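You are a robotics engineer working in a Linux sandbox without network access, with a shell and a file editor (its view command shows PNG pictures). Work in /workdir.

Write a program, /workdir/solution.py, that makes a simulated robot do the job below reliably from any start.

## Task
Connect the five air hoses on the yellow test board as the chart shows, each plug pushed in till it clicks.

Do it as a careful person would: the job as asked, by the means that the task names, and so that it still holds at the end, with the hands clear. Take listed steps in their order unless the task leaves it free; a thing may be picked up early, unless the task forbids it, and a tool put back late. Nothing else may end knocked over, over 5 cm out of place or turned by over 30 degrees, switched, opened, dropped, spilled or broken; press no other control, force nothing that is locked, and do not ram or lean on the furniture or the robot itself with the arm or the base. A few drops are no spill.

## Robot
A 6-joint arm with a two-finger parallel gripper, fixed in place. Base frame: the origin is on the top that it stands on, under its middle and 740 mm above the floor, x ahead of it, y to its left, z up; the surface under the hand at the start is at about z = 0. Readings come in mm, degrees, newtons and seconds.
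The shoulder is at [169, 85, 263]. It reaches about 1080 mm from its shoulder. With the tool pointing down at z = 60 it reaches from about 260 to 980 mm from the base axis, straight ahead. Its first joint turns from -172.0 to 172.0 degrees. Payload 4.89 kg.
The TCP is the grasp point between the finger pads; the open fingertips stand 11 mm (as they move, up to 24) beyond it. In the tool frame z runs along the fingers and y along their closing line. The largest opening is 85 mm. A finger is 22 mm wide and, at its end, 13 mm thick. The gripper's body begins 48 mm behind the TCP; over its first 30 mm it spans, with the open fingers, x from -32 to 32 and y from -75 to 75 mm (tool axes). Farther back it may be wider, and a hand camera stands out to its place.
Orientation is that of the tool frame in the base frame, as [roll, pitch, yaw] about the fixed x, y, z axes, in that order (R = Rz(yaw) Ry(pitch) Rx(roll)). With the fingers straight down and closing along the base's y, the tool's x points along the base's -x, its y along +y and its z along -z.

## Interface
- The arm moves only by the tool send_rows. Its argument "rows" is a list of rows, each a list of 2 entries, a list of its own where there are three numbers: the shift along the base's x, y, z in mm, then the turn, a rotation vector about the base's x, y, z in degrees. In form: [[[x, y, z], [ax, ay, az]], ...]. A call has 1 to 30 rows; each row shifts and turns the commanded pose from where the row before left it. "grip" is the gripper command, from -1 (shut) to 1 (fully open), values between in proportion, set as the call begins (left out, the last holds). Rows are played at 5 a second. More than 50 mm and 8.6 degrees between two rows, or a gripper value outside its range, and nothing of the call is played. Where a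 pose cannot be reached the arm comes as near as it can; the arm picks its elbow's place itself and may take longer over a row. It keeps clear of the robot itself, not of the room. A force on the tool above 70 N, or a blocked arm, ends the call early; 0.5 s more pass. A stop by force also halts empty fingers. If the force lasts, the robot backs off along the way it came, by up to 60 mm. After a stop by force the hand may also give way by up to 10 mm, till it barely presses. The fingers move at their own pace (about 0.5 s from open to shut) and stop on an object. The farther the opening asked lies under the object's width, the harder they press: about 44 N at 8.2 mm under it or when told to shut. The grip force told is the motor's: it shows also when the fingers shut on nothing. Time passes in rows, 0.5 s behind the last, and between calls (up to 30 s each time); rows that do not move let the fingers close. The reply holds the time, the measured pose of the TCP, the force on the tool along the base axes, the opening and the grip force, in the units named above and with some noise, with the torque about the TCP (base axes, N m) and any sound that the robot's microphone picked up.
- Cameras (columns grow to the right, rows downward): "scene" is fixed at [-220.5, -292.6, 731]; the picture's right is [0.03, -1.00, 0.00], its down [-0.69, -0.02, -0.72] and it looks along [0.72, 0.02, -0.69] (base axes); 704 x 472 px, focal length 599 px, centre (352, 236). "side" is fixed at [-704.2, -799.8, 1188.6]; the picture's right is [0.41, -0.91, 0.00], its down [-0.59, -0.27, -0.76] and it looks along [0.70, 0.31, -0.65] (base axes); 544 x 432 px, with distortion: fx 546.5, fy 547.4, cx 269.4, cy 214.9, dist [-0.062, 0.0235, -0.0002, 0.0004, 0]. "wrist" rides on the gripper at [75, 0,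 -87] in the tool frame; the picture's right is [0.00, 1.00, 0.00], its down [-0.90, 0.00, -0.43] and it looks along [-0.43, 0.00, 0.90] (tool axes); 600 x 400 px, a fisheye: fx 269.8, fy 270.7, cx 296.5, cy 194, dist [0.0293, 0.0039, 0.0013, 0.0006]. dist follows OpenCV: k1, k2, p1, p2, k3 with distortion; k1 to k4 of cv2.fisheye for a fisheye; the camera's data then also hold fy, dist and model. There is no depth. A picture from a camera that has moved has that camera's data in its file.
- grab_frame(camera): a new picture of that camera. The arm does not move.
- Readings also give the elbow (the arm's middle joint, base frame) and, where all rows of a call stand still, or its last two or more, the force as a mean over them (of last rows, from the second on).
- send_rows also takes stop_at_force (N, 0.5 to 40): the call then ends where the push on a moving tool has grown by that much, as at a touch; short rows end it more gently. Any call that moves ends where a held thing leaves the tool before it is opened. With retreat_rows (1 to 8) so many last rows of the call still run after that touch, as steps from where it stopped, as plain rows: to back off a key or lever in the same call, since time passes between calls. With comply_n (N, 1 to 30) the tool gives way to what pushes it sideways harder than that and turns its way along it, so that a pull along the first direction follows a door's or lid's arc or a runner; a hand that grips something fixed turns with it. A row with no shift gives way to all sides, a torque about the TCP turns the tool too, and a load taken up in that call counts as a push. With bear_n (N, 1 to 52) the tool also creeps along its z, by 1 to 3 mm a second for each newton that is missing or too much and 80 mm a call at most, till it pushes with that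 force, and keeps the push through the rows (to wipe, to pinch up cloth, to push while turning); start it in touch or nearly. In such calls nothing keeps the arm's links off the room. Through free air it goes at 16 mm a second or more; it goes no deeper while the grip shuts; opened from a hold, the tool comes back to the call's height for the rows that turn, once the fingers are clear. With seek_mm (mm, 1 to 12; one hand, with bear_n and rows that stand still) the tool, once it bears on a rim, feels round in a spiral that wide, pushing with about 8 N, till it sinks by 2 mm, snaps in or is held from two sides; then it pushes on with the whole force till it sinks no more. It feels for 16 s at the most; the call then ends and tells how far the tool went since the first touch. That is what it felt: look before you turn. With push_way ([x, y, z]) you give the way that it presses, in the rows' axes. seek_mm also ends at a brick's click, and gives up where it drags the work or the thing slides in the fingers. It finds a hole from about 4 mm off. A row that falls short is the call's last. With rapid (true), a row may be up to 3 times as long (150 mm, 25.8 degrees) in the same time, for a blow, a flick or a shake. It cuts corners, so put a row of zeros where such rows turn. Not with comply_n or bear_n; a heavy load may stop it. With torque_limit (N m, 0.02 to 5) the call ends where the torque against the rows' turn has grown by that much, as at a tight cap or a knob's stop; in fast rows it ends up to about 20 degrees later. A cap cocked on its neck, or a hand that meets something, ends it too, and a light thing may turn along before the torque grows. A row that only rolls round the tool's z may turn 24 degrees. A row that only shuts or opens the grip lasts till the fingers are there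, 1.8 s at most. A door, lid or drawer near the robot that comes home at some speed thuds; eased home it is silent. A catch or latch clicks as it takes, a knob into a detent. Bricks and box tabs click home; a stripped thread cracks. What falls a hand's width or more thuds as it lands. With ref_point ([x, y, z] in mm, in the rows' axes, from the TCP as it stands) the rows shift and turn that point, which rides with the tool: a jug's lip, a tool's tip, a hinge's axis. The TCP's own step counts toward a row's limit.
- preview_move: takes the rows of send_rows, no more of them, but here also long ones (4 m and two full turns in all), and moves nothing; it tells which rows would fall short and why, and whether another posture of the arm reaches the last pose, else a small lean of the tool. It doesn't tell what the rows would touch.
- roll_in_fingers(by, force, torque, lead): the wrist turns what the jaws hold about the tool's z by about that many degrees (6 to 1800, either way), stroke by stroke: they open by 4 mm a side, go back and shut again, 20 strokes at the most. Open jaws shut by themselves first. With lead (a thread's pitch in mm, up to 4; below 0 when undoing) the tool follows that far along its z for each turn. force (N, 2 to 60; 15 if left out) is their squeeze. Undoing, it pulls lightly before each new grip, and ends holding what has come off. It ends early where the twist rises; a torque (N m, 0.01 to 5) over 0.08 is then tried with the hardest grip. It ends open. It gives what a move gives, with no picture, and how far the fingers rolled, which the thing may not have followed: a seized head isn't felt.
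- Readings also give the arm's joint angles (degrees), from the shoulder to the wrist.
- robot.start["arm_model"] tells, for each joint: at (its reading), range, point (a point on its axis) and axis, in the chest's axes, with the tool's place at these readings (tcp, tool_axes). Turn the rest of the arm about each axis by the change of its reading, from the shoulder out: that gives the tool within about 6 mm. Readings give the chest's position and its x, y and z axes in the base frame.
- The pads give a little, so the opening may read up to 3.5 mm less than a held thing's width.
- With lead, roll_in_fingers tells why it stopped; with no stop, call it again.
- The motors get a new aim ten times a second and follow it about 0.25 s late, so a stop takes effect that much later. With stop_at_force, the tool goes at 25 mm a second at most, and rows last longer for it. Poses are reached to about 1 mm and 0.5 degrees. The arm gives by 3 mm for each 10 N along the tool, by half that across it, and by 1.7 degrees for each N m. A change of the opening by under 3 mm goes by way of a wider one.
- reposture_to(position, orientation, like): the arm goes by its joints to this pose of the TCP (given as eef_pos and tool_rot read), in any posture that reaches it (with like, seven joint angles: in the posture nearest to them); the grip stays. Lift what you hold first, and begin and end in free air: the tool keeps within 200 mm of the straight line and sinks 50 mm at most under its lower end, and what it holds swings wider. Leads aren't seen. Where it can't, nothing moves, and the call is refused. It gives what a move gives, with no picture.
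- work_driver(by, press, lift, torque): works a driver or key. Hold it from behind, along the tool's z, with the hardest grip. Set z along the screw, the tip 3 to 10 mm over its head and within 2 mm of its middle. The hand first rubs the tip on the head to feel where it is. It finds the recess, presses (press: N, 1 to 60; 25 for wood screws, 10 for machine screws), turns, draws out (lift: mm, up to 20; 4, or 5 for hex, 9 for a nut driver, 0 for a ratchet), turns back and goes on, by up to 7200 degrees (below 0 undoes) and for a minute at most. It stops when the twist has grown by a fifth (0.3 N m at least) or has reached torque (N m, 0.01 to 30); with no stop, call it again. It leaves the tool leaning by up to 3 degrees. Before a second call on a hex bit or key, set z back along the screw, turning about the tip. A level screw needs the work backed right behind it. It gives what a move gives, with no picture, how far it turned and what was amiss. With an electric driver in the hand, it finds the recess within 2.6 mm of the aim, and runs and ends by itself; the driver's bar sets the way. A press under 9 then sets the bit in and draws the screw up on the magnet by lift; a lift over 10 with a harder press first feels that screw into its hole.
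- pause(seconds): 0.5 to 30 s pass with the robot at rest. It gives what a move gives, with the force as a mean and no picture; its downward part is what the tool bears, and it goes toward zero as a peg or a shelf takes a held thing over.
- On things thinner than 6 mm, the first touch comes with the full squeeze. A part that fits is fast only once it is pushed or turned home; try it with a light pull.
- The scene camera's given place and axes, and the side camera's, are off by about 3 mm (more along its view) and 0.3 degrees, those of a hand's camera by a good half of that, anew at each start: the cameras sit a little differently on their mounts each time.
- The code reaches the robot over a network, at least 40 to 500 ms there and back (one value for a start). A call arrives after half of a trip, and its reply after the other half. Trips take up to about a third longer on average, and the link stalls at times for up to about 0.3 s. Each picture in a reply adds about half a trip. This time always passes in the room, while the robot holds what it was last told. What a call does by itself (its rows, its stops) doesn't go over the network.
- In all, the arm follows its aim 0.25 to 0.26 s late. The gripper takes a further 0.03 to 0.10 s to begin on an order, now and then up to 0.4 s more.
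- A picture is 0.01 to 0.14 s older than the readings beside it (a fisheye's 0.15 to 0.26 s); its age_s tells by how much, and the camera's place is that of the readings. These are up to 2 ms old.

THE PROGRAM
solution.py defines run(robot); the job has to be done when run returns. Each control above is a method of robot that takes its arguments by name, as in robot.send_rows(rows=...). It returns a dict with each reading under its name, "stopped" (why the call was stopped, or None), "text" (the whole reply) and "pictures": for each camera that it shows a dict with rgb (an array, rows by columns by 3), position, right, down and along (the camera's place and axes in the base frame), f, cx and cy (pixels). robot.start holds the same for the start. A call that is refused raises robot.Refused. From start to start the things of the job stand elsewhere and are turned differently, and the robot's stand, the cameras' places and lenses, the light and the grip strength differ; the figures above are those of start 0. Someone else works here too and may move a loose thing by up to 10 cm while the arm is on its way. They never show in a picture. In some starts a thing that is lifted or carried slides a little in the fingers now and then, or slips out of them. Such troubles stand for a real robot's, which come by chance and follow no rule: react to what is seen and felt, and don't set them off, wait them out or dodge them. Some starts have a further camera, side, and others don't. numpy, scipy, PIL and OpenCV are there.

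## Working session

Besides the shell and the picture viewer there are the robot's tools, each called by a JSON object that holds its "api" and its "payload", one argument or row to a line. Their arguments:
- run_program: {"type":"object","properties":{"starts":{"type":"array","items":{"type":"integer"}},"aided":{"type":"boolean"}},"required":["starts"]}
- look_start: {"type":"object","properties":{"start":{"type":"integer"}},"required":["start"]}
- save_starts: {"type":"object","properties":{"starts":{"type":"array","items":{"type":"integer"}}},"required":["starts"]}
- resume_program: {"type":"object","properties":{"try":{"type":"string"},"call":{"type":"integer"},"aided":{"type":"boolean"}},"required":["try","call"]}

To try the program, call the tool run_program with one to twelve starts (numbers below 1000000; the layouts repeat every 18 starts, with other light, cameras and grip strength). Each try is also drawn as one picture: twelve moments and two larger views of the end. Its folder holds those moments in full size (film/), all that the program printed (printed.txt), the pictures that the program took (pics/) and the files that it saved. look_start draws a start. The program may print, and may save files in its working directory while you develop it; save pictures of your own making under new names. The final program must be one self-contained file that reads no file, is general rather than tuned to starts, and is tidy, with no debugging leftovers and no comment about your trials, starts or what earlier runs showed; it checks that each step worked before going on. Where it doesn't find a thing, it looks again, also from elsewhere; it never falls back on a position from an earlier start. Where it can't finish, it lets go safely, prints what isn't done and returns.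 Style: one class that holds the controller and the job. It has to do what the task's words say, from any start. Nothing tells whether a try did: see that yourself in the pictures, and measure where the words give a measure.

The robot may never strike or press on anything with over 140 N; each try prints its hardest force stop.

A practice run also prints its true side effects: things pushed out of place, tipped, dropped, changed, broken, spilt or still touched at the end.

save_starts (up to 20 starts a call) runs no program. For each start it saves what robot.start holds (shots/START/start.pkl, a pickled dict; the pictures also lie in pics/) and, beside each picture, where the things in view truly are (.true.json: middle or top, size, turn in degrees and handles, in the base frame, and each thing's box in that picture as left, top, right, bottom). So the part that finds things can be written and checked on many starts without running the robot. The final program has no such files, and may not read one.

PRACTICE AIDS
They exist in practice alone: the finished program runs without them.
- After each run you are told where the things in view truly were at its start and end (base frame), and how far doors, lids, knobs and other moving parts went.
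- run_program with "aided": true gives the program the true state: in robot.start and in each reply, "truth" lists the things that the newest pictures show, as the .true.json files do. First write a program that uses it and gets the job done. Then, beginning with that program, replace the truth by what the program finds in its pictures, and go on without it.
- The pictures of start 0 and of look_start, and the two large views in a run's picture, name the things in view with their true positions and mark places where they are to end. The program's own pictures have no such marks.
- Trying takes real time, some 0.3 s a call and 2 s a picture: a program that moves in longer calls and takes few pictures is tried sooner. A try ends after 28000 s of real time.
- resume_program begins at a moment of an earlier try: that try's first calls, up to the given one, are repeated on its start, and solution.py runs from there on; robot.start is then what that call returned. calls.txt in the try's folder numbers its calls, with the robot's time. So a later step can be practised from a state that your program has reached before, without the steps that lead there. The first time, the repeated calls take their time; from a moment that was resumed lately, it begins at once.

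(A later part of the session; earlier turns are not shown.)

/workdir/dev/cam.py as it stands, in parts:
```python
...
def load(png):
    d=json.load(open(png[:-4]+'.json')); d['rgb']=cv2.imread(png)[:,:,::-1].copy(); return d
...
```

View /tmp/a.png

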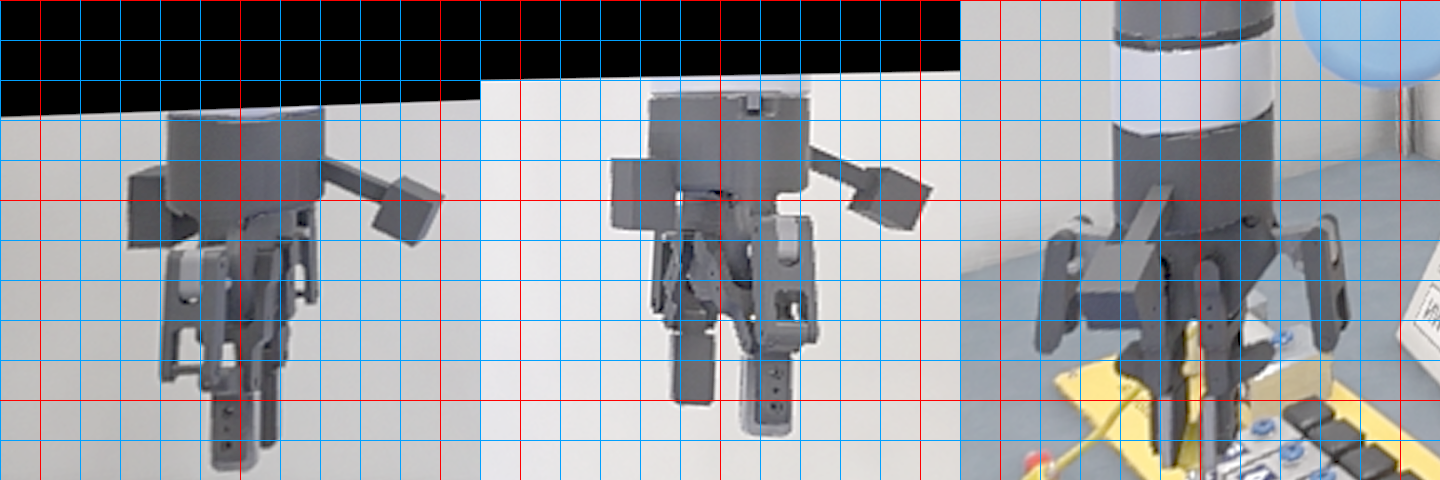

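```bash
cd /workdir/dev && cat > p1_head.py <<'EOF'
"""Connect the five air hoses on the yellow test board as the air plan chart shows.

Lengths are in mm, angles in degrees. Once the board is found, all places are in its frame: the origin lies
on the table under valve 3, x runs toward the lift cylinder, y toward the chart and z up.
"""
from itertools import combinations, product
from types import SimpleNamespace

import cv2
import numpy as np
from scipy.optimize import least_squares
from scipy.spatial.transform import Rotation

UP = np.array([0.0, 0.0, 1.0])

# The chart: which hose joins which valve to which port.
PLAN = {
    "yellow": ("valve 3", "VACUUM"),
    "orange": ("valve 2", "SWING B"),
    "red": ("valve 4", "LIFT UP"),
    "green": ("valve 1", "SWING A"),
    "blue": ("valve 5", "LIFT DOWN"),
}
# A connected hose arches in front of the sockets of these others, so they come first.
COMES_AFTER = {"yellow": (), "orange": ("yellow",), "red": (), "green": ("yellow", "orange"), "blue": ("red",)}
HUES = {"red": (-14, 12), "orange": (14, 36), "yellow": (40, 72), "green": (115, 170), "blue": (213, 232)}

# The board: the mouths of its sockets, and its solid parts as lowest and highest corners.
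SOCKETS = {name: np.array(place, float) for name, place in {
    "valve 1": (-80, 0, 52), "valve 2": (-40, 0, 52), "valve 3": (0, 0, 52), "valve 4": (40, 0, 52),
    "valve 5": (80, 0, 52), "SWING A": (-285, 59, 58), "SWING B": (-235, 59, 58), "VACUUM": (-150, 69, 48),
    "LIFT UP": (170, 59, 58), "LIFT DOWN": (275, 59, 58)}.items()}
BOARD_PARTS = np.array([
    [(-330, -47, 0), (330, 103, 6)], [(-110, -41, 0), (110, 49, 14)], [(-96, -38, 0), (96, 48, 44)],
    [(-310, 22, 0), (-210, 88, 50)], [(-210, 45, 0), (-190, 65, 38)], [(-174, 31, 0), (-126, 91, 40)],
    [(-126, 60, 0), (-88, 78, 32)], [(146, 24, 0), (299, 88, 50)], [(299, 50, 0), (330, 62, 34)]], float)
ROBOT_PLATE = np.array([(-120, -208, 0), (153, 140, 101)], float)

# A plug, along its axis from the middle of its square body toward the tip.
BODY_HALF = np.array([10.0, 7.0, 7.0])
TIP, TAIL = 23.0, -19.0
SEATED = 11.0
HOSE_RADIUS, HOSE_LENGTH = 3.2, 350.0

# The hand: the reach of the fingertips, the opening for a pick, and balls (x, y, z, radius) round its body.
FINGER_REACH, FINGER_HALF_WIDTH, FINGER_THICK = 24.3, 11.0, 13.0
PICK_OPENING = 26.0
HAND_BALLS = np.array([
    (0, 27, -28, 17), (0, -27, -28, 17), (0, 61, -42, 16), (0, -61, -42, 16), (0, 58, -68, 18), (0, -58, -68, 18),
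    (0, 25, -65, 24), (0, -25, -65, 24), (0, 0, -75, 32), (0, 0, -105, 39), (0, 0, -135, 40), (0, 0, -165, 41),
    (0, 0, -200, 45), (0, 0, -242, 52), (0, 0, -270, 48), (85, 0, -100, 20), (55, 0, -114, 10),
    (-40, 0, -100, 25)], float)


def unit(v):
    return v / np.maximum(np.linalg.norm(v, axis=-1, keepdims=True), 1e-9)


def heading(azimuth, dip=0.0):
    """The unit vector at this azimuth that dips so far below the level."""
    a, d = np.radians(azimuth), np.radians(dip)
    return np.stack(np.broadcast_arrays(np.cos(a) * np.cos(d), np.sin(a) * np.cos(d), -np.sin(d)), -1)


def azimuth_of(v):
    return np.degrees(np.arctan2(v[..., 1], v[..., 0]))


def wrap(angle):
    return (angle + 180.0) % 360.0 - 180.0


def turn(axis, angle):
    return Rotation.from_rotvec(np.asarray(axis, float) * angle, degrees=True).as_matrix()


def tool_axes(azimuth, tilt):
    """Tool axes as columns: the camera on the side of the azimuth, the fingers swung toward it by the tilt."""
    x, z = heading(azimuth, -tilt), heading(azimuth, 90.0 - tilt)
    return np.stack([x, np.cross(z, x), z], -1)


def box_distance(points, box):
    """Signed distance of points from an upright box."""
    beyond = np.maximum(box[0] - points, points - box[1])
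    return np.linalg.norm(np.maximum(beyond, 0), axis=-1) + np.minimum(beyond.max(-1), 0)


def ramp(value, low, high):
    return np.clip((value - low) / (high - low), 0, 1)


def hose_curve(start, start_way, end, end_way, count=24):
    """The bow of a hose that leaves two places in given directions."""
    t = np.linspace(0, 1, count)[:, None]
    for handle in range(40, 260, 10):
        curve = ((1 - t) ** 3 * start + 3 * t * (1 - t) ** 2 * (start + handle * start_way)
                 + 3 * t * t * (1 - t) * (end + handle * end_way) + t ** 3 * end)
        if np.linalg.norm(np.diff(curve, axis=0), axis=1).sum() >= HOSE_LENGTH:
            break
    return curve


def finger_points(opening):
    """Points on the outer ends of both fingers, in the tool frame."""
    inner = opening / 2
    return np.array([(x, side * y, z) for side in (-1, 1)
                     for y in (inner, inner + FINGER_THICK / 2, inner + FINGER_THICK)
                     for x in (-FINGER_HALF_WIDTH, -4, 4, FINGER_HALF_WIDTH)
                     for z in (FINGER_REACH, 17, 9, -8)], float)


def make_view(picture):
    """A picture with its camera, in the base frame."""
    u, _, v = np.linalg.svd(np.array([picture["right"], picture["down"], picture["along"]], float))
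    return SimpleNamespace(
        rgb=np.ascontiguousarray(picture["rgb"]), position=np.array(picture["position"], float), axes=u @ v,
        focal=np.array([picture["f"], picture.get("fy", picture["f"])], float),
        centre=np.array([picture["cx"], picture["cy"]], float), fisheye=picture.get("model") == "fisheye",
        dist=np.array(picture.get("dist", [0.0] * 5), float), colours={}, free=None)


def placed_view(view, origin, axes, mount):
    """The view in another frame, with the camera's mounting error (shift and turn) taken out."""
    position = view.position + mount[:3] @ view.axes
    return SimpleNamespace(**{**vars(view), "position": (position - origin) @ axes,
                              "axes": turn(mount[3:], 1.0) @ view.axes @ axes})


def project(view, points):
    q = (np.asarray(points, float) - view.position) @ view.axes.T
    k = view.dist
    if view.fisheye:
        r = np.maximum(np.hypot(q[..., 0], q[..., 1]), 1e-9)
        angle = np.arctan2(r, q[..., 2])
        s = angle * angle
        gain = angle * (1 + s * (k[0] + s * (k[1] + s * (k[2] + s * k[3])))) / r
    else:
        depth = np.maximum(q[..., 2], 1e-3)
        s = np.minimum((q[..., 0] ** 2 + q[..., 1] ** 2) / depth ** 2, 1.0)
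        gain = (1 + s * (k[0] + s * (k[1] + s * k[4]))) / depth
    return q[..., :2] * gain[..., None] * view.focal + view.centre


def sight_line(view, points):
    return unit(np.asarray(points, float) - view.position)


def sample(view, image, points):
    """The values of an image of this view where the points appear; 0 outside it."""
    uv = np.clip(project(view, points), -9999, 9999).astype(np.float32)
    flat = uv.reshape(-1, 2)
    grid = np.concatenate([flat, np.zeros((-len(flat) % 1024, 2), np.float32)]).reshape(-1, 1024, 2)
    values = cv2.remap(image, grid, None, cv2.INTER_LINEAR)
    return values.reshape(-1, *image.shape[2:])[:len(flat)].reshape(uv.shape[:-1] + image.shape[2:])


def level_grid(x_range, y_range, z, step):
    x, y = np.meshgrid(np.arange(*x_range, step), np.arange(*y_range, step))
    return np.stack([x, y, np.full(x.shape, float(z))], -1)


def hue_map(view, hues, pale=0.25, full=0.45):
    """For each pixel, from 0 to 1, how clearly it has a hue in this range."""
    if "hsv" not in view.colours:
        view.colours["hsv"] = cv2.cvtColor(view.rgb.astype(np.float32) / 255, cv2.COLOR_RGB2HSV)
    hue, saturation, value = cv2.split(view.colours["hsv"])
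    inside = (hues[1] - hues[0]) / 2 - np.abs(wrap(hue - (hues[0] + hues[1]) / 2))
    return (ramp(inside, -2, 2) * ramp(saturation, pale, full) * ramp(value, 0.08, 0.2)).astype(np.float32)


def colour_map(view, colour):
    if colour not in view.colours:
        view.colours[colour] = hue_map(view, HUES[colour])
    return view.colours[colour]


def spot_kernel(core, ring, step):
    """A filter that gives the mean over a disc less the mean over a ring round it."""
    half = int(np.ceil(ring[1] / step))
    r = np.hypot(*np.meshgrid(*[np.arange(-half, half + 1) * step] * 2))
    disc, band = ramp(core - r, -step, step), ramp(np.minimum(r - ring[0], ring[1] - r), -step, step)
    return (disc / disc.sum() - band / band.sum()).astype(np.float32)


def find_yellow_board(views):
    """The rough middle and direction (either way round) of the board, and how well it showed."""
    step = 10.0
    grid = level_grid((-1300, 1500), (-1400, 1400), 5, step)
    yellow = sum(sample(view, cv2.blur(hue_map(view, (34, 64)), (3, 3)), grid) for view in views)
    x, y = np.meshgrid(*[np.arange(-40, 41) * step] * 2)
    half = (BOARD_PARTS[0, 1] - BOARD_PARTS[0, 0]) / 2
    best = (0.0, None, None)
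    for yaw in range(0, 180, 3):
        c, s, _ = heading(yaw)
        out = np.maximum(np.abs(x * c + y * s) - half[0], np.abs(y * c - x * s) - half[1])
        kernel = ((out < 0) * 1.0 - (out >= 0) * (out < 40) * 0.5) / (out < 0).sum()
        score = cv2.filter2D(yellow, -1, kernel.astype(np.float32))
        peak = np.unravel_index(score.argmax(), score.shape)
        if score[peak] > best[0]:
            best = (float(score[peak]), grid[peak] * (1, 1, 0), float(yaw))
    return best


def match_sockets(view, middle, yaw):
    """Slide the pattern of the ten sockets over the blue spots in a view: score, origin and yaw."""
    step, reach = 1.5, 80
    blue = hue_map(view, (195, 226), 0.12, 0.35)
    kernel = spot_kernel(6.5, (9.5, 13), step)
    spots = {}
    for z in {place[2] for place in SOCKETS.values()}:
        grid = level_grid((-480, 480), (-480, 480), z, step) + middle
        spots[z] = np.clip(cv2.filter2D(sample(view, blue, grid), -1, kernel), 0, 0.5)
    best = (0.0, None, None)
    for guess in np.add.outer([yaw, yaw + 180], np.arange(-10, 10.1, 0.4)).ravel():
        axes = turn(UP, guess)
        total = 0
        for place in SOCKETS.values():
            column, row = np.round(((axes @ place)[:2] + 480) / step).astype(int)
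            total = total + spots[place[2]][row - reach:row + reach + 1, column - reach:column + reach + 1]
        row, column = np.unravel_index(total.argmax(), total.shape)
        if total[row, column] > best[0]:
            best = (float(total[row, column]), middle + np.array([column - reach, row - reach, 0]) * step, guess)
    return best


def find_bore(view, mouth):
    """The pixel of the dark bore in the blue ring of the socket near this place, or None."""
    step = 0.25
    grid = level_grid((-12, 12.1), (-12, 12.1), 0, step)
    if sample(view, view.free, mouth + grid[::16, ::16]).min() < 0.5:
        return None
    rgb = sample(view, view.rgb.astype(np.float32), mouth + grid)
    blueness = (rgb[..., 2] - rgb[..., 0]) / (rgb[..., 2] + rgb[..., 0] + 20)
    score = cv2.filter2D(blueness, -1, -spot_kernel(3.2, (4.3, 6.0), step))
    score[np.hypot(grid[..., 0], grid[..., 1]) > 5.5] = 0
    if score.max() < 0.1:
        return None
    weight = np.maximum(score - 0.85 * score.max(), 0)
    return project(view, mouth + (grid * weight[..., None]).sum((0, 1)) / weight.sum())


def free_pixels(view, opening):
    """1 where the hand camera sees past the hand and its lens's rim."""
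    rows, columns = np.indices(view.rgb.shape[:2])
    right, down = (columns - view.centre[0]) / view.focal[0], (rows - view.centre[1]) / view.focal[1]
    hand = (down > 0.33) | ((down > 0.06) & (np.abs(right) < 0.11 + 0.0042 * opening + 0.55 * (down - 0.06)))
    return ((np.hypot(right, down) < 1.08) & ~hand).astype(np.float32)
EOF
cat > p3_ctrl.py <<'EOF'


class HoseJob:
    """Drives the arm and does the job."""

    def __init__(self, robot):
        self.robot = robot
        self.reading = robot.start
        self.origin, self.axes = np.zeros(3), np.eye(3)
        self.mount = np.zeros(6)
        self.board_found = False
        self.table_edge = None
        self.opening = float(robot.start["opening"])
        self.heard = ""
        self.seated = {}
        self.bows = {}
        self.read_arm(robot.start)

    # The arm's geometry

    def read_arm(self, start):
        model = start["arm_model"]
        point, axis = np.array(model["point"], float), np.array(model["axis"], float)
        point += start["chest position"]
        tcp = np.array(model["tcp"], float) + start["chest position"]

        def flat_length(v):
            return np.linalg.norm(v - (v @ axis[1]) * axis[1])

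        self.arm = SimpleNamespace(
            pivot=point[0], side=(point[6] - point[0]) @ axis[1], upper=flat_length(point[3] - point[1]),
            fore=flat_length(point[4] - point[3]), wrist=np.linalg.norm(point[6] - point[5]),
            tool=np.linalg.norm(tcp - point[6]), ranges=np.delete(np.array(model["range"], float), 2, 0))

    def wrist_axes(self, positions, fingers):
        """For TCP places and finger directions in the base frame: the wrist's place and the arm's axes there."""
        wrist = positions - self.arm.tool * fingers
        out = wrist - self.arm.pivot
        radius = np.maximum(np.hypot(out[:, 0], out[:, 1]), self.arm.side + 1)
        swing = azimuth_of(out) - np.degrees(np.arcsin(self.arm.side / radius))
        left = heading(swing + 90)
        return wrist, swing, left, unit(np.cross(left, fingers))

    def posture(self, positions, rotations):
        """Joint angles (elbow up), how many degrees the nearest is from its end, and balls round the arm."""
        arm = self.arm
        positions, rotations = positions @ self.axes.T + self.origin, self.axes @ rotations
        x, z = rotations[:, :, 0], rotations[:, :, 2]
        wrist, swing, left, back = self.wrist_axes(positions, z)
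        ahead = heading(swing)
        knuckle = wrist + arm.wrist * back
        out, high = ((knuckle - arm.pivot) * ahead).sum(1), knuckle[:, 2] - arm.pivot[2]
        bend = np.arccos(np.clip((out ** 2 + high ** 2 - arm.upper ** 2 - arm.fore ** 2)
                                 / (2 * arm.upper * arm.fore), -1, 1))
        lean = np.arctan2(out, high) - np.arctan2(arm.fore * np.sin(bend), arm.upper + arm.fore * np.cos(bend))
        pitch = np.arctan2(back[:, 2], -(back * ahead).sum(1))
        joints = np.degrees(np.stack([
            np.radians(wrap(swing)), lean, bend, lean + bend - pitch, np.arccos(np.clip((z * left).sum(1), -1, 1)),
            np.arctan2((x * np.cross(z, back)).sum(1), (x * back).sum(1))], 1))
        spare = np.minimum(joints - arm.ranges[:, 0], arm.ranges[:, 1] - joints)
        spare[:, 2] = np.minimum(spare[:, 2], joints[:, 2] - 14)
        spare[:, 4] = np.minimum(spare[:, 4], np.minimum(joints[:, 4], 180 - joints[:, 4]) - 18)
        elbow = arm.pivot + arm.upper * (np.sin(lean)[:, None] * ahead + np.cos(lean)[:, None] * UP)
        inner = knuckle - (arm.side - 7) * left
        balls = [knuckle + 40 * back, knuckle, (knuckle + wrist) / 2, (knuckle + inner) / 2, inner,
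                 0.8 * inner + 0.2 * elbow, 0.6 * inner + 0.4 * elbow, 0.3 * inner + 0.7 * elbow]
        upper = [arm.pivot + 138 * left + part * (elbow - arm.pivot) for part in (0, 0.25, 0.5, 0.75)]
        return (joints, spare.min(1), (np.stack(balls, 1) - self.origin) @ self.axes,
                (np.stack(upper, 1) - self.origin) @ self.axes)

    # Clearance

    def room_distance(self, points):
        """Distance of points from all that is fixed: table, board, seated plugs, chart, walls, the robot's foot."""
        base = points @ self.axes.T + self.origin
        column = np.hypot(base[..., 0] - self.arm.pivot[0], base[..., 1] - self.arm.pivot[1]) - 72
        distance = np.minimum(box_distance(base, ROBOT_PLATE), np.maximum(column, base[..., 2] - 340))
        distance = np.minimum(distance, points[..., 2])
        if not self.board_found:
            return distance
        x, y, z = points[..., 0], points[..., 1], points[..., 2]
        chart = np.maximum((108 + 0.3 * z - y) * 0.95, z - 270)
        distance = np.minimum(distance, np.minimum(chart, np.minimum(390 - y, 590 - x)))
        low = z < 170
        near, nearest = points[low], distance[low]
        for part in BOARD_PARTS:
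            nearest = np.minimum(nearest, box_distance(near, part))
        for name, mouth in SOCKETS.items():
            top = mouth[2] + (SEATED - TAIL if name in self.seated else 0)
            off = np.hypot(near[:, 0] - mouth[0], near[:, 1] - mouth[1]) - 8.5
            nearest = np.minimum(nearest, np.maximum(off, near[:, 2] - top))
        distance[low] = nearest
        return distance

    def clearances(self, positions, rotations, opening=PICK_OPENING):
        """For many poses: joints, spare joint travel, room at the fingertips and the rest, depth into hose bows."""
        joints, spare, arm_balls, upper_arm = self.posture(positions, rotations)
        fingers = positions[:, None] + finger_points(opening) @ rotations.transpose(0, 2, 1)
        hand = positions[:, None] + HAND_BALLS[:, :3] @ rotations.transpose(0, 2, 1)
        balls = np.concatenate([hand, arm_balls], 1)
        radii = np.concatenate([HAND_BALLS[:, 3], np.full(arm_balls.shape[1], 48.0)])
        body = (self.room_distance(balls) - radii).min(1)
        own = np.linalg.norm(hand[:, :, None] - upper_arm[:, None], axis=-1) - HAND_BALLS[:, 3, None] - 66
        brush = np.zeros(len(positions))
        for bow in self.bows.values():
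            gap = np.linalg.norm(balls[:, :, None] - bow, axis=-1) - radii[:, None]
            tips = np.linalg.norm(fingers[:, ::7, None] - bow, axis=-1)
            brush += np.maximum(8 - np.minimum(gap.min(1), tips.min(1)), 0).sum(1) / 4
        return SimpleNamespace(joints=joints, spare=spare, tips=self.room_distance(fingers).min(1),
                               body=np.minimum(body, own.min((1, 2))), brush=brush)

    def pose_costs(self, positions, rotations, tips=15.0, body=12.0, opening=PICK_OPENING):
        """A cost for each pose, infinite where the arm can't or mustn't go, and the joint angles."""
        room = self.clearances(np.asarray(positions), np.asarray(rotations), opening)
        cost = room.brush + 0.5 * np.maximum(12 - room.spare, 0) + 0.3 * np.maximum(25 - room.body, 0)
        return np.where((room.spare > 3) & (room.tips >= tips) & (room.body >= body), cost, np.inf), room.joints

    # Moving

    @property
    def pose(self):
        rotation = Rotation.from_euler("xyz", self.reading["tool_rot"], degrees=True).as_matrix()
        return (np.array(self.reading["eef_pos"], float) - self.origin) @ self.axes, self.axes.T @ rotation

    def send(self, rows, **options):
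        self.reading = self.robot.send_rows(rows=rows, **options)
        self.heard += " " + str(self.reading.get("heard") or "")
        return self.reading["stopped"]

    def rest(self, rows=1, **options):
        return self.send([[[0, 0, 0], [0, 0, 0]]] * rows, **options)

    def set_opening(self, opening):
        self.opening = opening
        self.rest(3, grip=opening / 42.5 - 1)

    def trace(self, poses, shift=30.0, swing=7.5):
        """Closely spaced poses along straight legs, rolling the wrist the way round that its range allows."""
        positions, rotations = [poses[0][0][None]], [poses[0][1][None]]
        rolls = self.posture(np.array([p for p, _ in poses]), np.array([r for _, r in poses]))[0][:, 5]
        for (p0, r0), (p1, r1), roll0, roll1 in zip(poses, poses[1:], rolls, rolls[1:]):
            t = np.linspace(0, 1, 61)[:, None]
            places, z = p0 + t * (p1 - p0), unit(r0[:, 2] + t * (r1[:, 2] - r0[:, 2]))
            back = self.wrist_axes(places @ self.axes.T + self.origin, z @ self.axes.T)[3] @ self.axes
            roll = np.radians(roll0 + t * (roll1 - roll0))
            x = np.cos(roll) * back + np.sin(roll) * np.cross(z, back)
            frames = np.stack([x, np.cross(z, x), z], -1)
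            turns = np.degrees(np.arccos(np.clip(((frames[1:] * frames[:-1]).sum((1, 2)) - 1) / 2, -1, 1)))
            effort = np.r_[0, np.cumsum(np.maximum(turns / swing, np.linalg.norm(p1 - p0) / 60 / shift) + 1e-9)]
            marks = np.interp(np.linspace(0, effort[-1], int(effort[-1]) + 2)[1:], effort, np.arange(61))
            low = np.minimum(marks.astype(int), 59)
            u, _, v = np.linalg.svd(frames[low] + (marks - low)[:, None, None] * (frames[low + 1] - frames[low]))
            positions.append(p0 + marks[:, None] / 60 * (p1 - p0))
            rotations.append(u @ v)
        return np.concatenate(positions), np.concatenate(rotations)

    def path_cost(self, poses):
        """Length plus brushing of a path; infinite if it comes closer to things than its own ends do."""
        positions, rotations = self.trace(poses, 20.0, 10.0)
        room = self.clearances(positions, rotations, self.opening)
        for values, wanted in ((room.spare, 3.0), (room.tips, 20.0), (room.body, 15.0)):
            if values.min() < min(wanted, values[0], values[-1]) - 1:
                return np.inf
        return 0.3 * len(positions) + 0.3 * room.brush.sum()

    def follow(self, poses, shift=30.0, swing=7.5, settle=1, **options):
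        """Go through these poses; gives the reason if the move was stopped."""
        positions, rotations = self.trace([self.pose] + list(poses), shift, swing)
        shifts = np.diff(positions, axis=0) @ self.axes.T
        turns = Rotation.from_matrix(rotations[1:] @ rotations[:-1].transpose(0, 2, 1)).as_rotvec(degrees=True)
        rows = [[s.tolist(), t.tolist()] for s, t in zip(shifts, turns @ self.axes.T)]
        rows += [[[0, 0, 0], [0, 0, 0]]] * settle
        for first in range(0, len(rows), 30):
            stopped = self.send(rows[first:first + 30], **options)
            if stopped:
                return stopped
        return None

    def move(self, poses, shift=30.0, swing=7.5, **options):
        stopped = self.follow(poses, shift, swing, **options)
        if stopped:
            raise RuntimeError(f"a move ended early ({stopped})")

    def route(self, start, goal):
        """The cheapest of a few ways between two poses: its cost and its poses."""
        ways = [[goal]]
        for height, forward in product((150, 230, 290), (0, 110)):
            over = [(np.array([p[0], min(p[1], -forward) if forward else p[1], max(p[2], height)]), r)
                    for p, r in (start, goal)]
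            ways += [[over[0], over[1], goal], [over[0], goal], [over[1], goal]]
        costs = [self.path_cost([start] + way) for way in ways]
        if min(costs) == np.inf:
            for x, height, azimuth in product((-60, 120), (220, 300), (110, 180, 250)):
                ways.append([(np.array([x, -150.0, height]), tool_axes(azimuth, 0)), goal])
                costs.append(self.path_cost([start] + ways[-1]))
        return min(costs), ways[int(np.argmin(costs))]

    def travel(self, poses, costs=0.0):
        """Take the empty hand to the handiest of these poses; gives its index."""
        if not len(poses):
            raise RuntimeError("no pose to go to")
        positions, rotations = np.array([p for p, _ in poses]), np.array([r for _, r in poses])
        total, joints = self.pose_costs(positions, rotations)
        total = total + costs + np.abs(joints[:, 5] - self.reading["joint angles"][-1]) / 40
        for index in np.argsort(total)[:6]:
            if total[index] < np.inf:
                cost, way = self.route(self.pose, poses[index])
                if cost < np.inf:
                    self.move(way, 35.0, 8.0, settle=2)
                    return index
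        raise RuntimeError("no clear way for the arm")

    # Looking

    def placed(self, view):
        return placed_view(view, self.origin, self.axes, self.mount)

    def raw_look(self):
        view = make_view(self.robot.grab_frame(camera="wrist")["pictures"]["wrist"])
        view.free = free_pixels(view, self.reading["opening"])
        return view

    def look(self):
        return self.placed(self.raw_look())

    @staticmethod
    def viewpoint(eye, target, azimuth):
        """The pose that puts the hand camera at the eye, with the target a little above the picture's middle."""
        sight = unit(np.asarray(target, float) - eye)
        y = unit(np.cross(sight, heading(azimuth)))
        z = turn(y, 14.0) @ sight
        rotation = np.stack([np.cross(y, z), y, z], -1)
        return eye - rotation @ (75.0, 0.0, -87.0), rotation

    def look_at(self, target, offsets, azimuths):
        """Move the hand camera to one of these offsets from the target; earlier entries are preferred."""
        choices = list(product(enumerate(offsets), enumerate(azimuths)))
        target = np.asarray(target, float)
        self.travel([self.viewpoint(target + offset, target, azimuth) for (_, offset), (_, azimuth) in choices],
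                    np.array([4.0 * i + 2.0 * j for (i, _), (j, _) in choices]))

    def locate_board(self):
        """Find the board by its colour, then fix it, and the hand camera's mounting, by the sockets."""
        views = [make_view(picture) for picture in self.robot.start["pictures"].values()]
        position, rotation = self.pose
        self.opening = PICK_OPENING
        self.move([(np.r_[position[:2], max(position[2], 340.0)], rotation)], 25.0, grip=PICK_OPENING / 42.5 - 1)
        for swing in (0, 50, -50, 100, -100):
            if swing:
                place = self.arm.pivot * (1, 1, 0) + 480 * heading(swing) + 350 * UP
                self.travel([(place, tool_axes(swing + 180, 15))])
                views += [self.raw_look(), make_view(self.robot.grab_frame(camera="scene")["pictures"]["scene"])]
            score, middle, yaw = find_yellow_board(views)
            if score < 0.15:
                continue
            inward = unit((self.arm.pivot - middle) * (1, 1, 0))
            self.look_at(middle + 50 * UP, [390 * UP + back * inward for back in (0, 70, 140, 220)],
                         (yaw - 90, yaw + 90))
            views.append(self.raw_look())
            score, origin, yaw = match_sockets(views[-1], middle, yaw)
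            if score > 1.5:
                self.origin, self.axes, self.board_found = origin, turn(UP, yaw), True
                return self.calibrate()
        raise RuntimeError("the yellow board was not found")

    def calibrate(self):
        views = []
        for target, offset, azimuths in (
                ((-190, 40, 52), (30, -40, 200), (270, 290, 250)), ((-10, 0, 52), (0, -120, 130), (270, 250, 290)),
                ((170, 40, 52), (-50, -40, 200), (250, 230, 210)), ((30, 0, 52), (-80, -20, 170), (180, 200, 160)),
                ((-40, 0, 52), (0, -20, 200), (90, 110, 130))):
            try:
                self.look_at(target, [np.add(offset, (back, -20 * up, 40 * up))
                                      for up in (0, 1, 2) for back in (0, -60, 60)], azimuths)
                views.append(self.raw_look())
            except RuntimeError:
                continue
        for _ in range(2):
            marks = [(view, mouth, find_bore(self.placed(view), mouth)) for view in views for mouth in SOCKETS.values()
                     if np.linalg.norm(self.placed(view).position - mouth) < 300]
            marks = [mark for mark in marks if mark[2] is not None]
            if len(marks) < 10:
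                raise RuntimeError("too few of the board's sockets could be seen")

            def misfit(v):
                origin, axes = self.origin + v[:3], turn(UP, v[3]) @ self.axes
                errors = [project(placed_view(view, origin, axes, v[4:]), mouth) - pixel for view, mouth, pixel in marks]
                return np.r_[np.ravel(errors) / 0.3, (self.origin[2] + v[2]) / 0.5, v[4:7] / 2.0, v[7:] / 0.2]

            fit = least_squares(misfit, np.r_[np.zeros(4), self.mount], loss="cauchy", f_scale=2.0, diff_step=None).x
            self.origin, self.axes, self.mount = self.origin + fit[:3], turn(UP, fit[3]) @ self.axes, fit[4:]
        self.note("calibration", len(marks), np.median(np.abs(misfit(np.r_[np.zeros(4), self.mount]))) * 0.3, self.origin, azimuth_of(self.axes[:, 0]), self.mount)

    def note(self, *things):
        print(f"[{self.reading['time_s']:.0f}]", *[np.round(t, 2).tolist() if isinstance(t, (np.ndarray, float)) else t for t in things])
EOF
cat > t_survey.py <<'EOF'

def run(robot):
    import pickle, time
    j = HoseJob(robot); t=time.time()
    j.locate_board()
    V=[]
    for target,off,az in [((-130,-110,0),(0,-70,340),(270,)),((20,-110,0),(0,70,340),(270,)),((150,-110,0),(0,-70,340),(270,250))]:
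        j.look_at(target,[np.add(off,(b,0,0)) for b in (0,-50,-100,50)],az); V.append(j.look()); j.note('pose',j.pose[0],j.reading['joint angles'],j.posture(j.pose[0][None],j.pose[1][None])[0][0])
    for v in V: v.colours={}
    pickle.dump(dict(V=V,origin=j.origin,axes=j.axes,mount=j.mount),open('survey.pkl','wb'))
    print('real',time.time()-t)
EOF
cat p1_head.py p3_ctrl.py t_survey.py > ../solution.py
cat > o1.py <<'EOF'
import sys; sys.path.insert(0,'..')
from solution import *
import pickle,time
for i in range(18):
    d=pickle.load(open(f'../shots/{i}/start.pkl','rb'))
    V=[make_view(p) for k,p in d['pictures'].items()]
    t=time.time(); r=find_yellow_board(V); r2=find_yellow_board(V[:2]); r3=find_yellow_board(V[:1])
    j=HoseJob(SimpleNamespace(start=d)); q=j.posture(j.pose[0][None],j.pose[1][None])[0][0]
    print(i,[(round(x[0],2),x[1][:2].tolist(),x[2]) for x in (r,r2,r3)],round(time.time()-t,1),np.abs(q-np.delete(d['joint angles'],2)).max().round(2))
EOF
python3 o1.py
```

```text
0 [(1.23, [500.0, -100.0], 0.0), (0.79, [500.0, -100.0], 0.0), (0.48, [500.0, -100.0], 0.0)] 3.3 16.39
1 [(1.26, [500.0, -100.0], 0.0), (0.74, [490.0, -110.0], 0.0), (0.42, [480.0, -110.0], 0.0)] 3.3 17.86
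2 [(1.43, [0.0, 490.0], 90.0), (0.95, [0.0, 490.0], 90.0), (0.44, [10.0, 510.0], 90.0)] 3.1 17.93
3 [(1.29, [10.0, 500.0], 90.0), (0.93, [0.0, 500.0], 90.0), (0.45, [10.0, 520.0], 90.0)] 3.1 16.28
4 [(1.27, [730.0, 140.0], 0.0), (0.8, [720.0, 140.0], 0.0), (0.43, [720.0, 140.0], 0.0)] 3.1 17.0
5 [(1.4, [10.0, 490.0], 90.0), (0.89, [0.0, 510.0], 90.0), (0.45, [10.0, 520.0], 90.0)] 3.0 15.86
6 [(1.46, [1160.0, -740.0], 120.0), (0.8, [1080.0, -620.0], 123.0), (0.46, [0.0, 520.0], 90.0)] 3.0 16.23
7 [(1.49, [10.0, 490.0], 90.0), (0.98, [10.0, 480.0], 90.0), (0.54, [10.0, 490.0], 90.0)] 3.2 16.1
8 [(1.31, [0.0, 490.0], 90.0), (0.87, [0.0, 490.0], 90.0), (0.38, [0.0, 530.0], 87.0)] 3.0 17.05
9 [(1.33, [490.0, -100.0], 0.0), (0.9, [490.0, -100.0], 0.0), (0.54, [490.0, -100.0], 0.0)] 3.0 15.95
10 [(1.44, [780.0, 100.0], 0.0), (0.95, [780.0, 100.0], 0.0), (0.53, [790.0, 100.0], 0.0)] 2.9 16.2
11 [(1.2, [770.0, 90.0], 0.0), (0.65, [770.0, 90.0], 0.0), (0.51, [770.0, 100.0], 0.0)] 2.9 19.06
12 [(1.39, [720.0, 90.0], 0.0), (0.87, [720.0, 90.0], 0.0), (0.46, [720.0, 80.0], 0.0)] 2.9 15.91
13 [(1.02, [0.0, 490.0], 90.0), (0.8, [1020.0, -510.0], 123.0), (0.53, [0.0, 490.0], 90.0)] 3.0 17.0
14 [(0.84, [0.0, 480.0], 90.0), (0.79, [900.0, -400.0], 126.0), (0.27, [0.0, 490.0], 90.0)] 2.9 16.69
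15 [(1.31, [0.0, 480.0], 90.0), (0.79, [0.0, 480.0], 90.0), (0.55, [30.0, 470.0], 90.0)] 2.9 16.96
16 [(1.38, [780.0, 90.0], 0.0), (0.85, [770.0, 90.0], 0.0), (0.49, [770.0, 90.0], 0.0)] 2.9 16.44
17 [(0.94, [0.0, 490.0], 90.0), (0.72, [990.0, -460.0], 132.0), (0.38, [10.0, 500.0], 90.0)] 3.1 16.22
```

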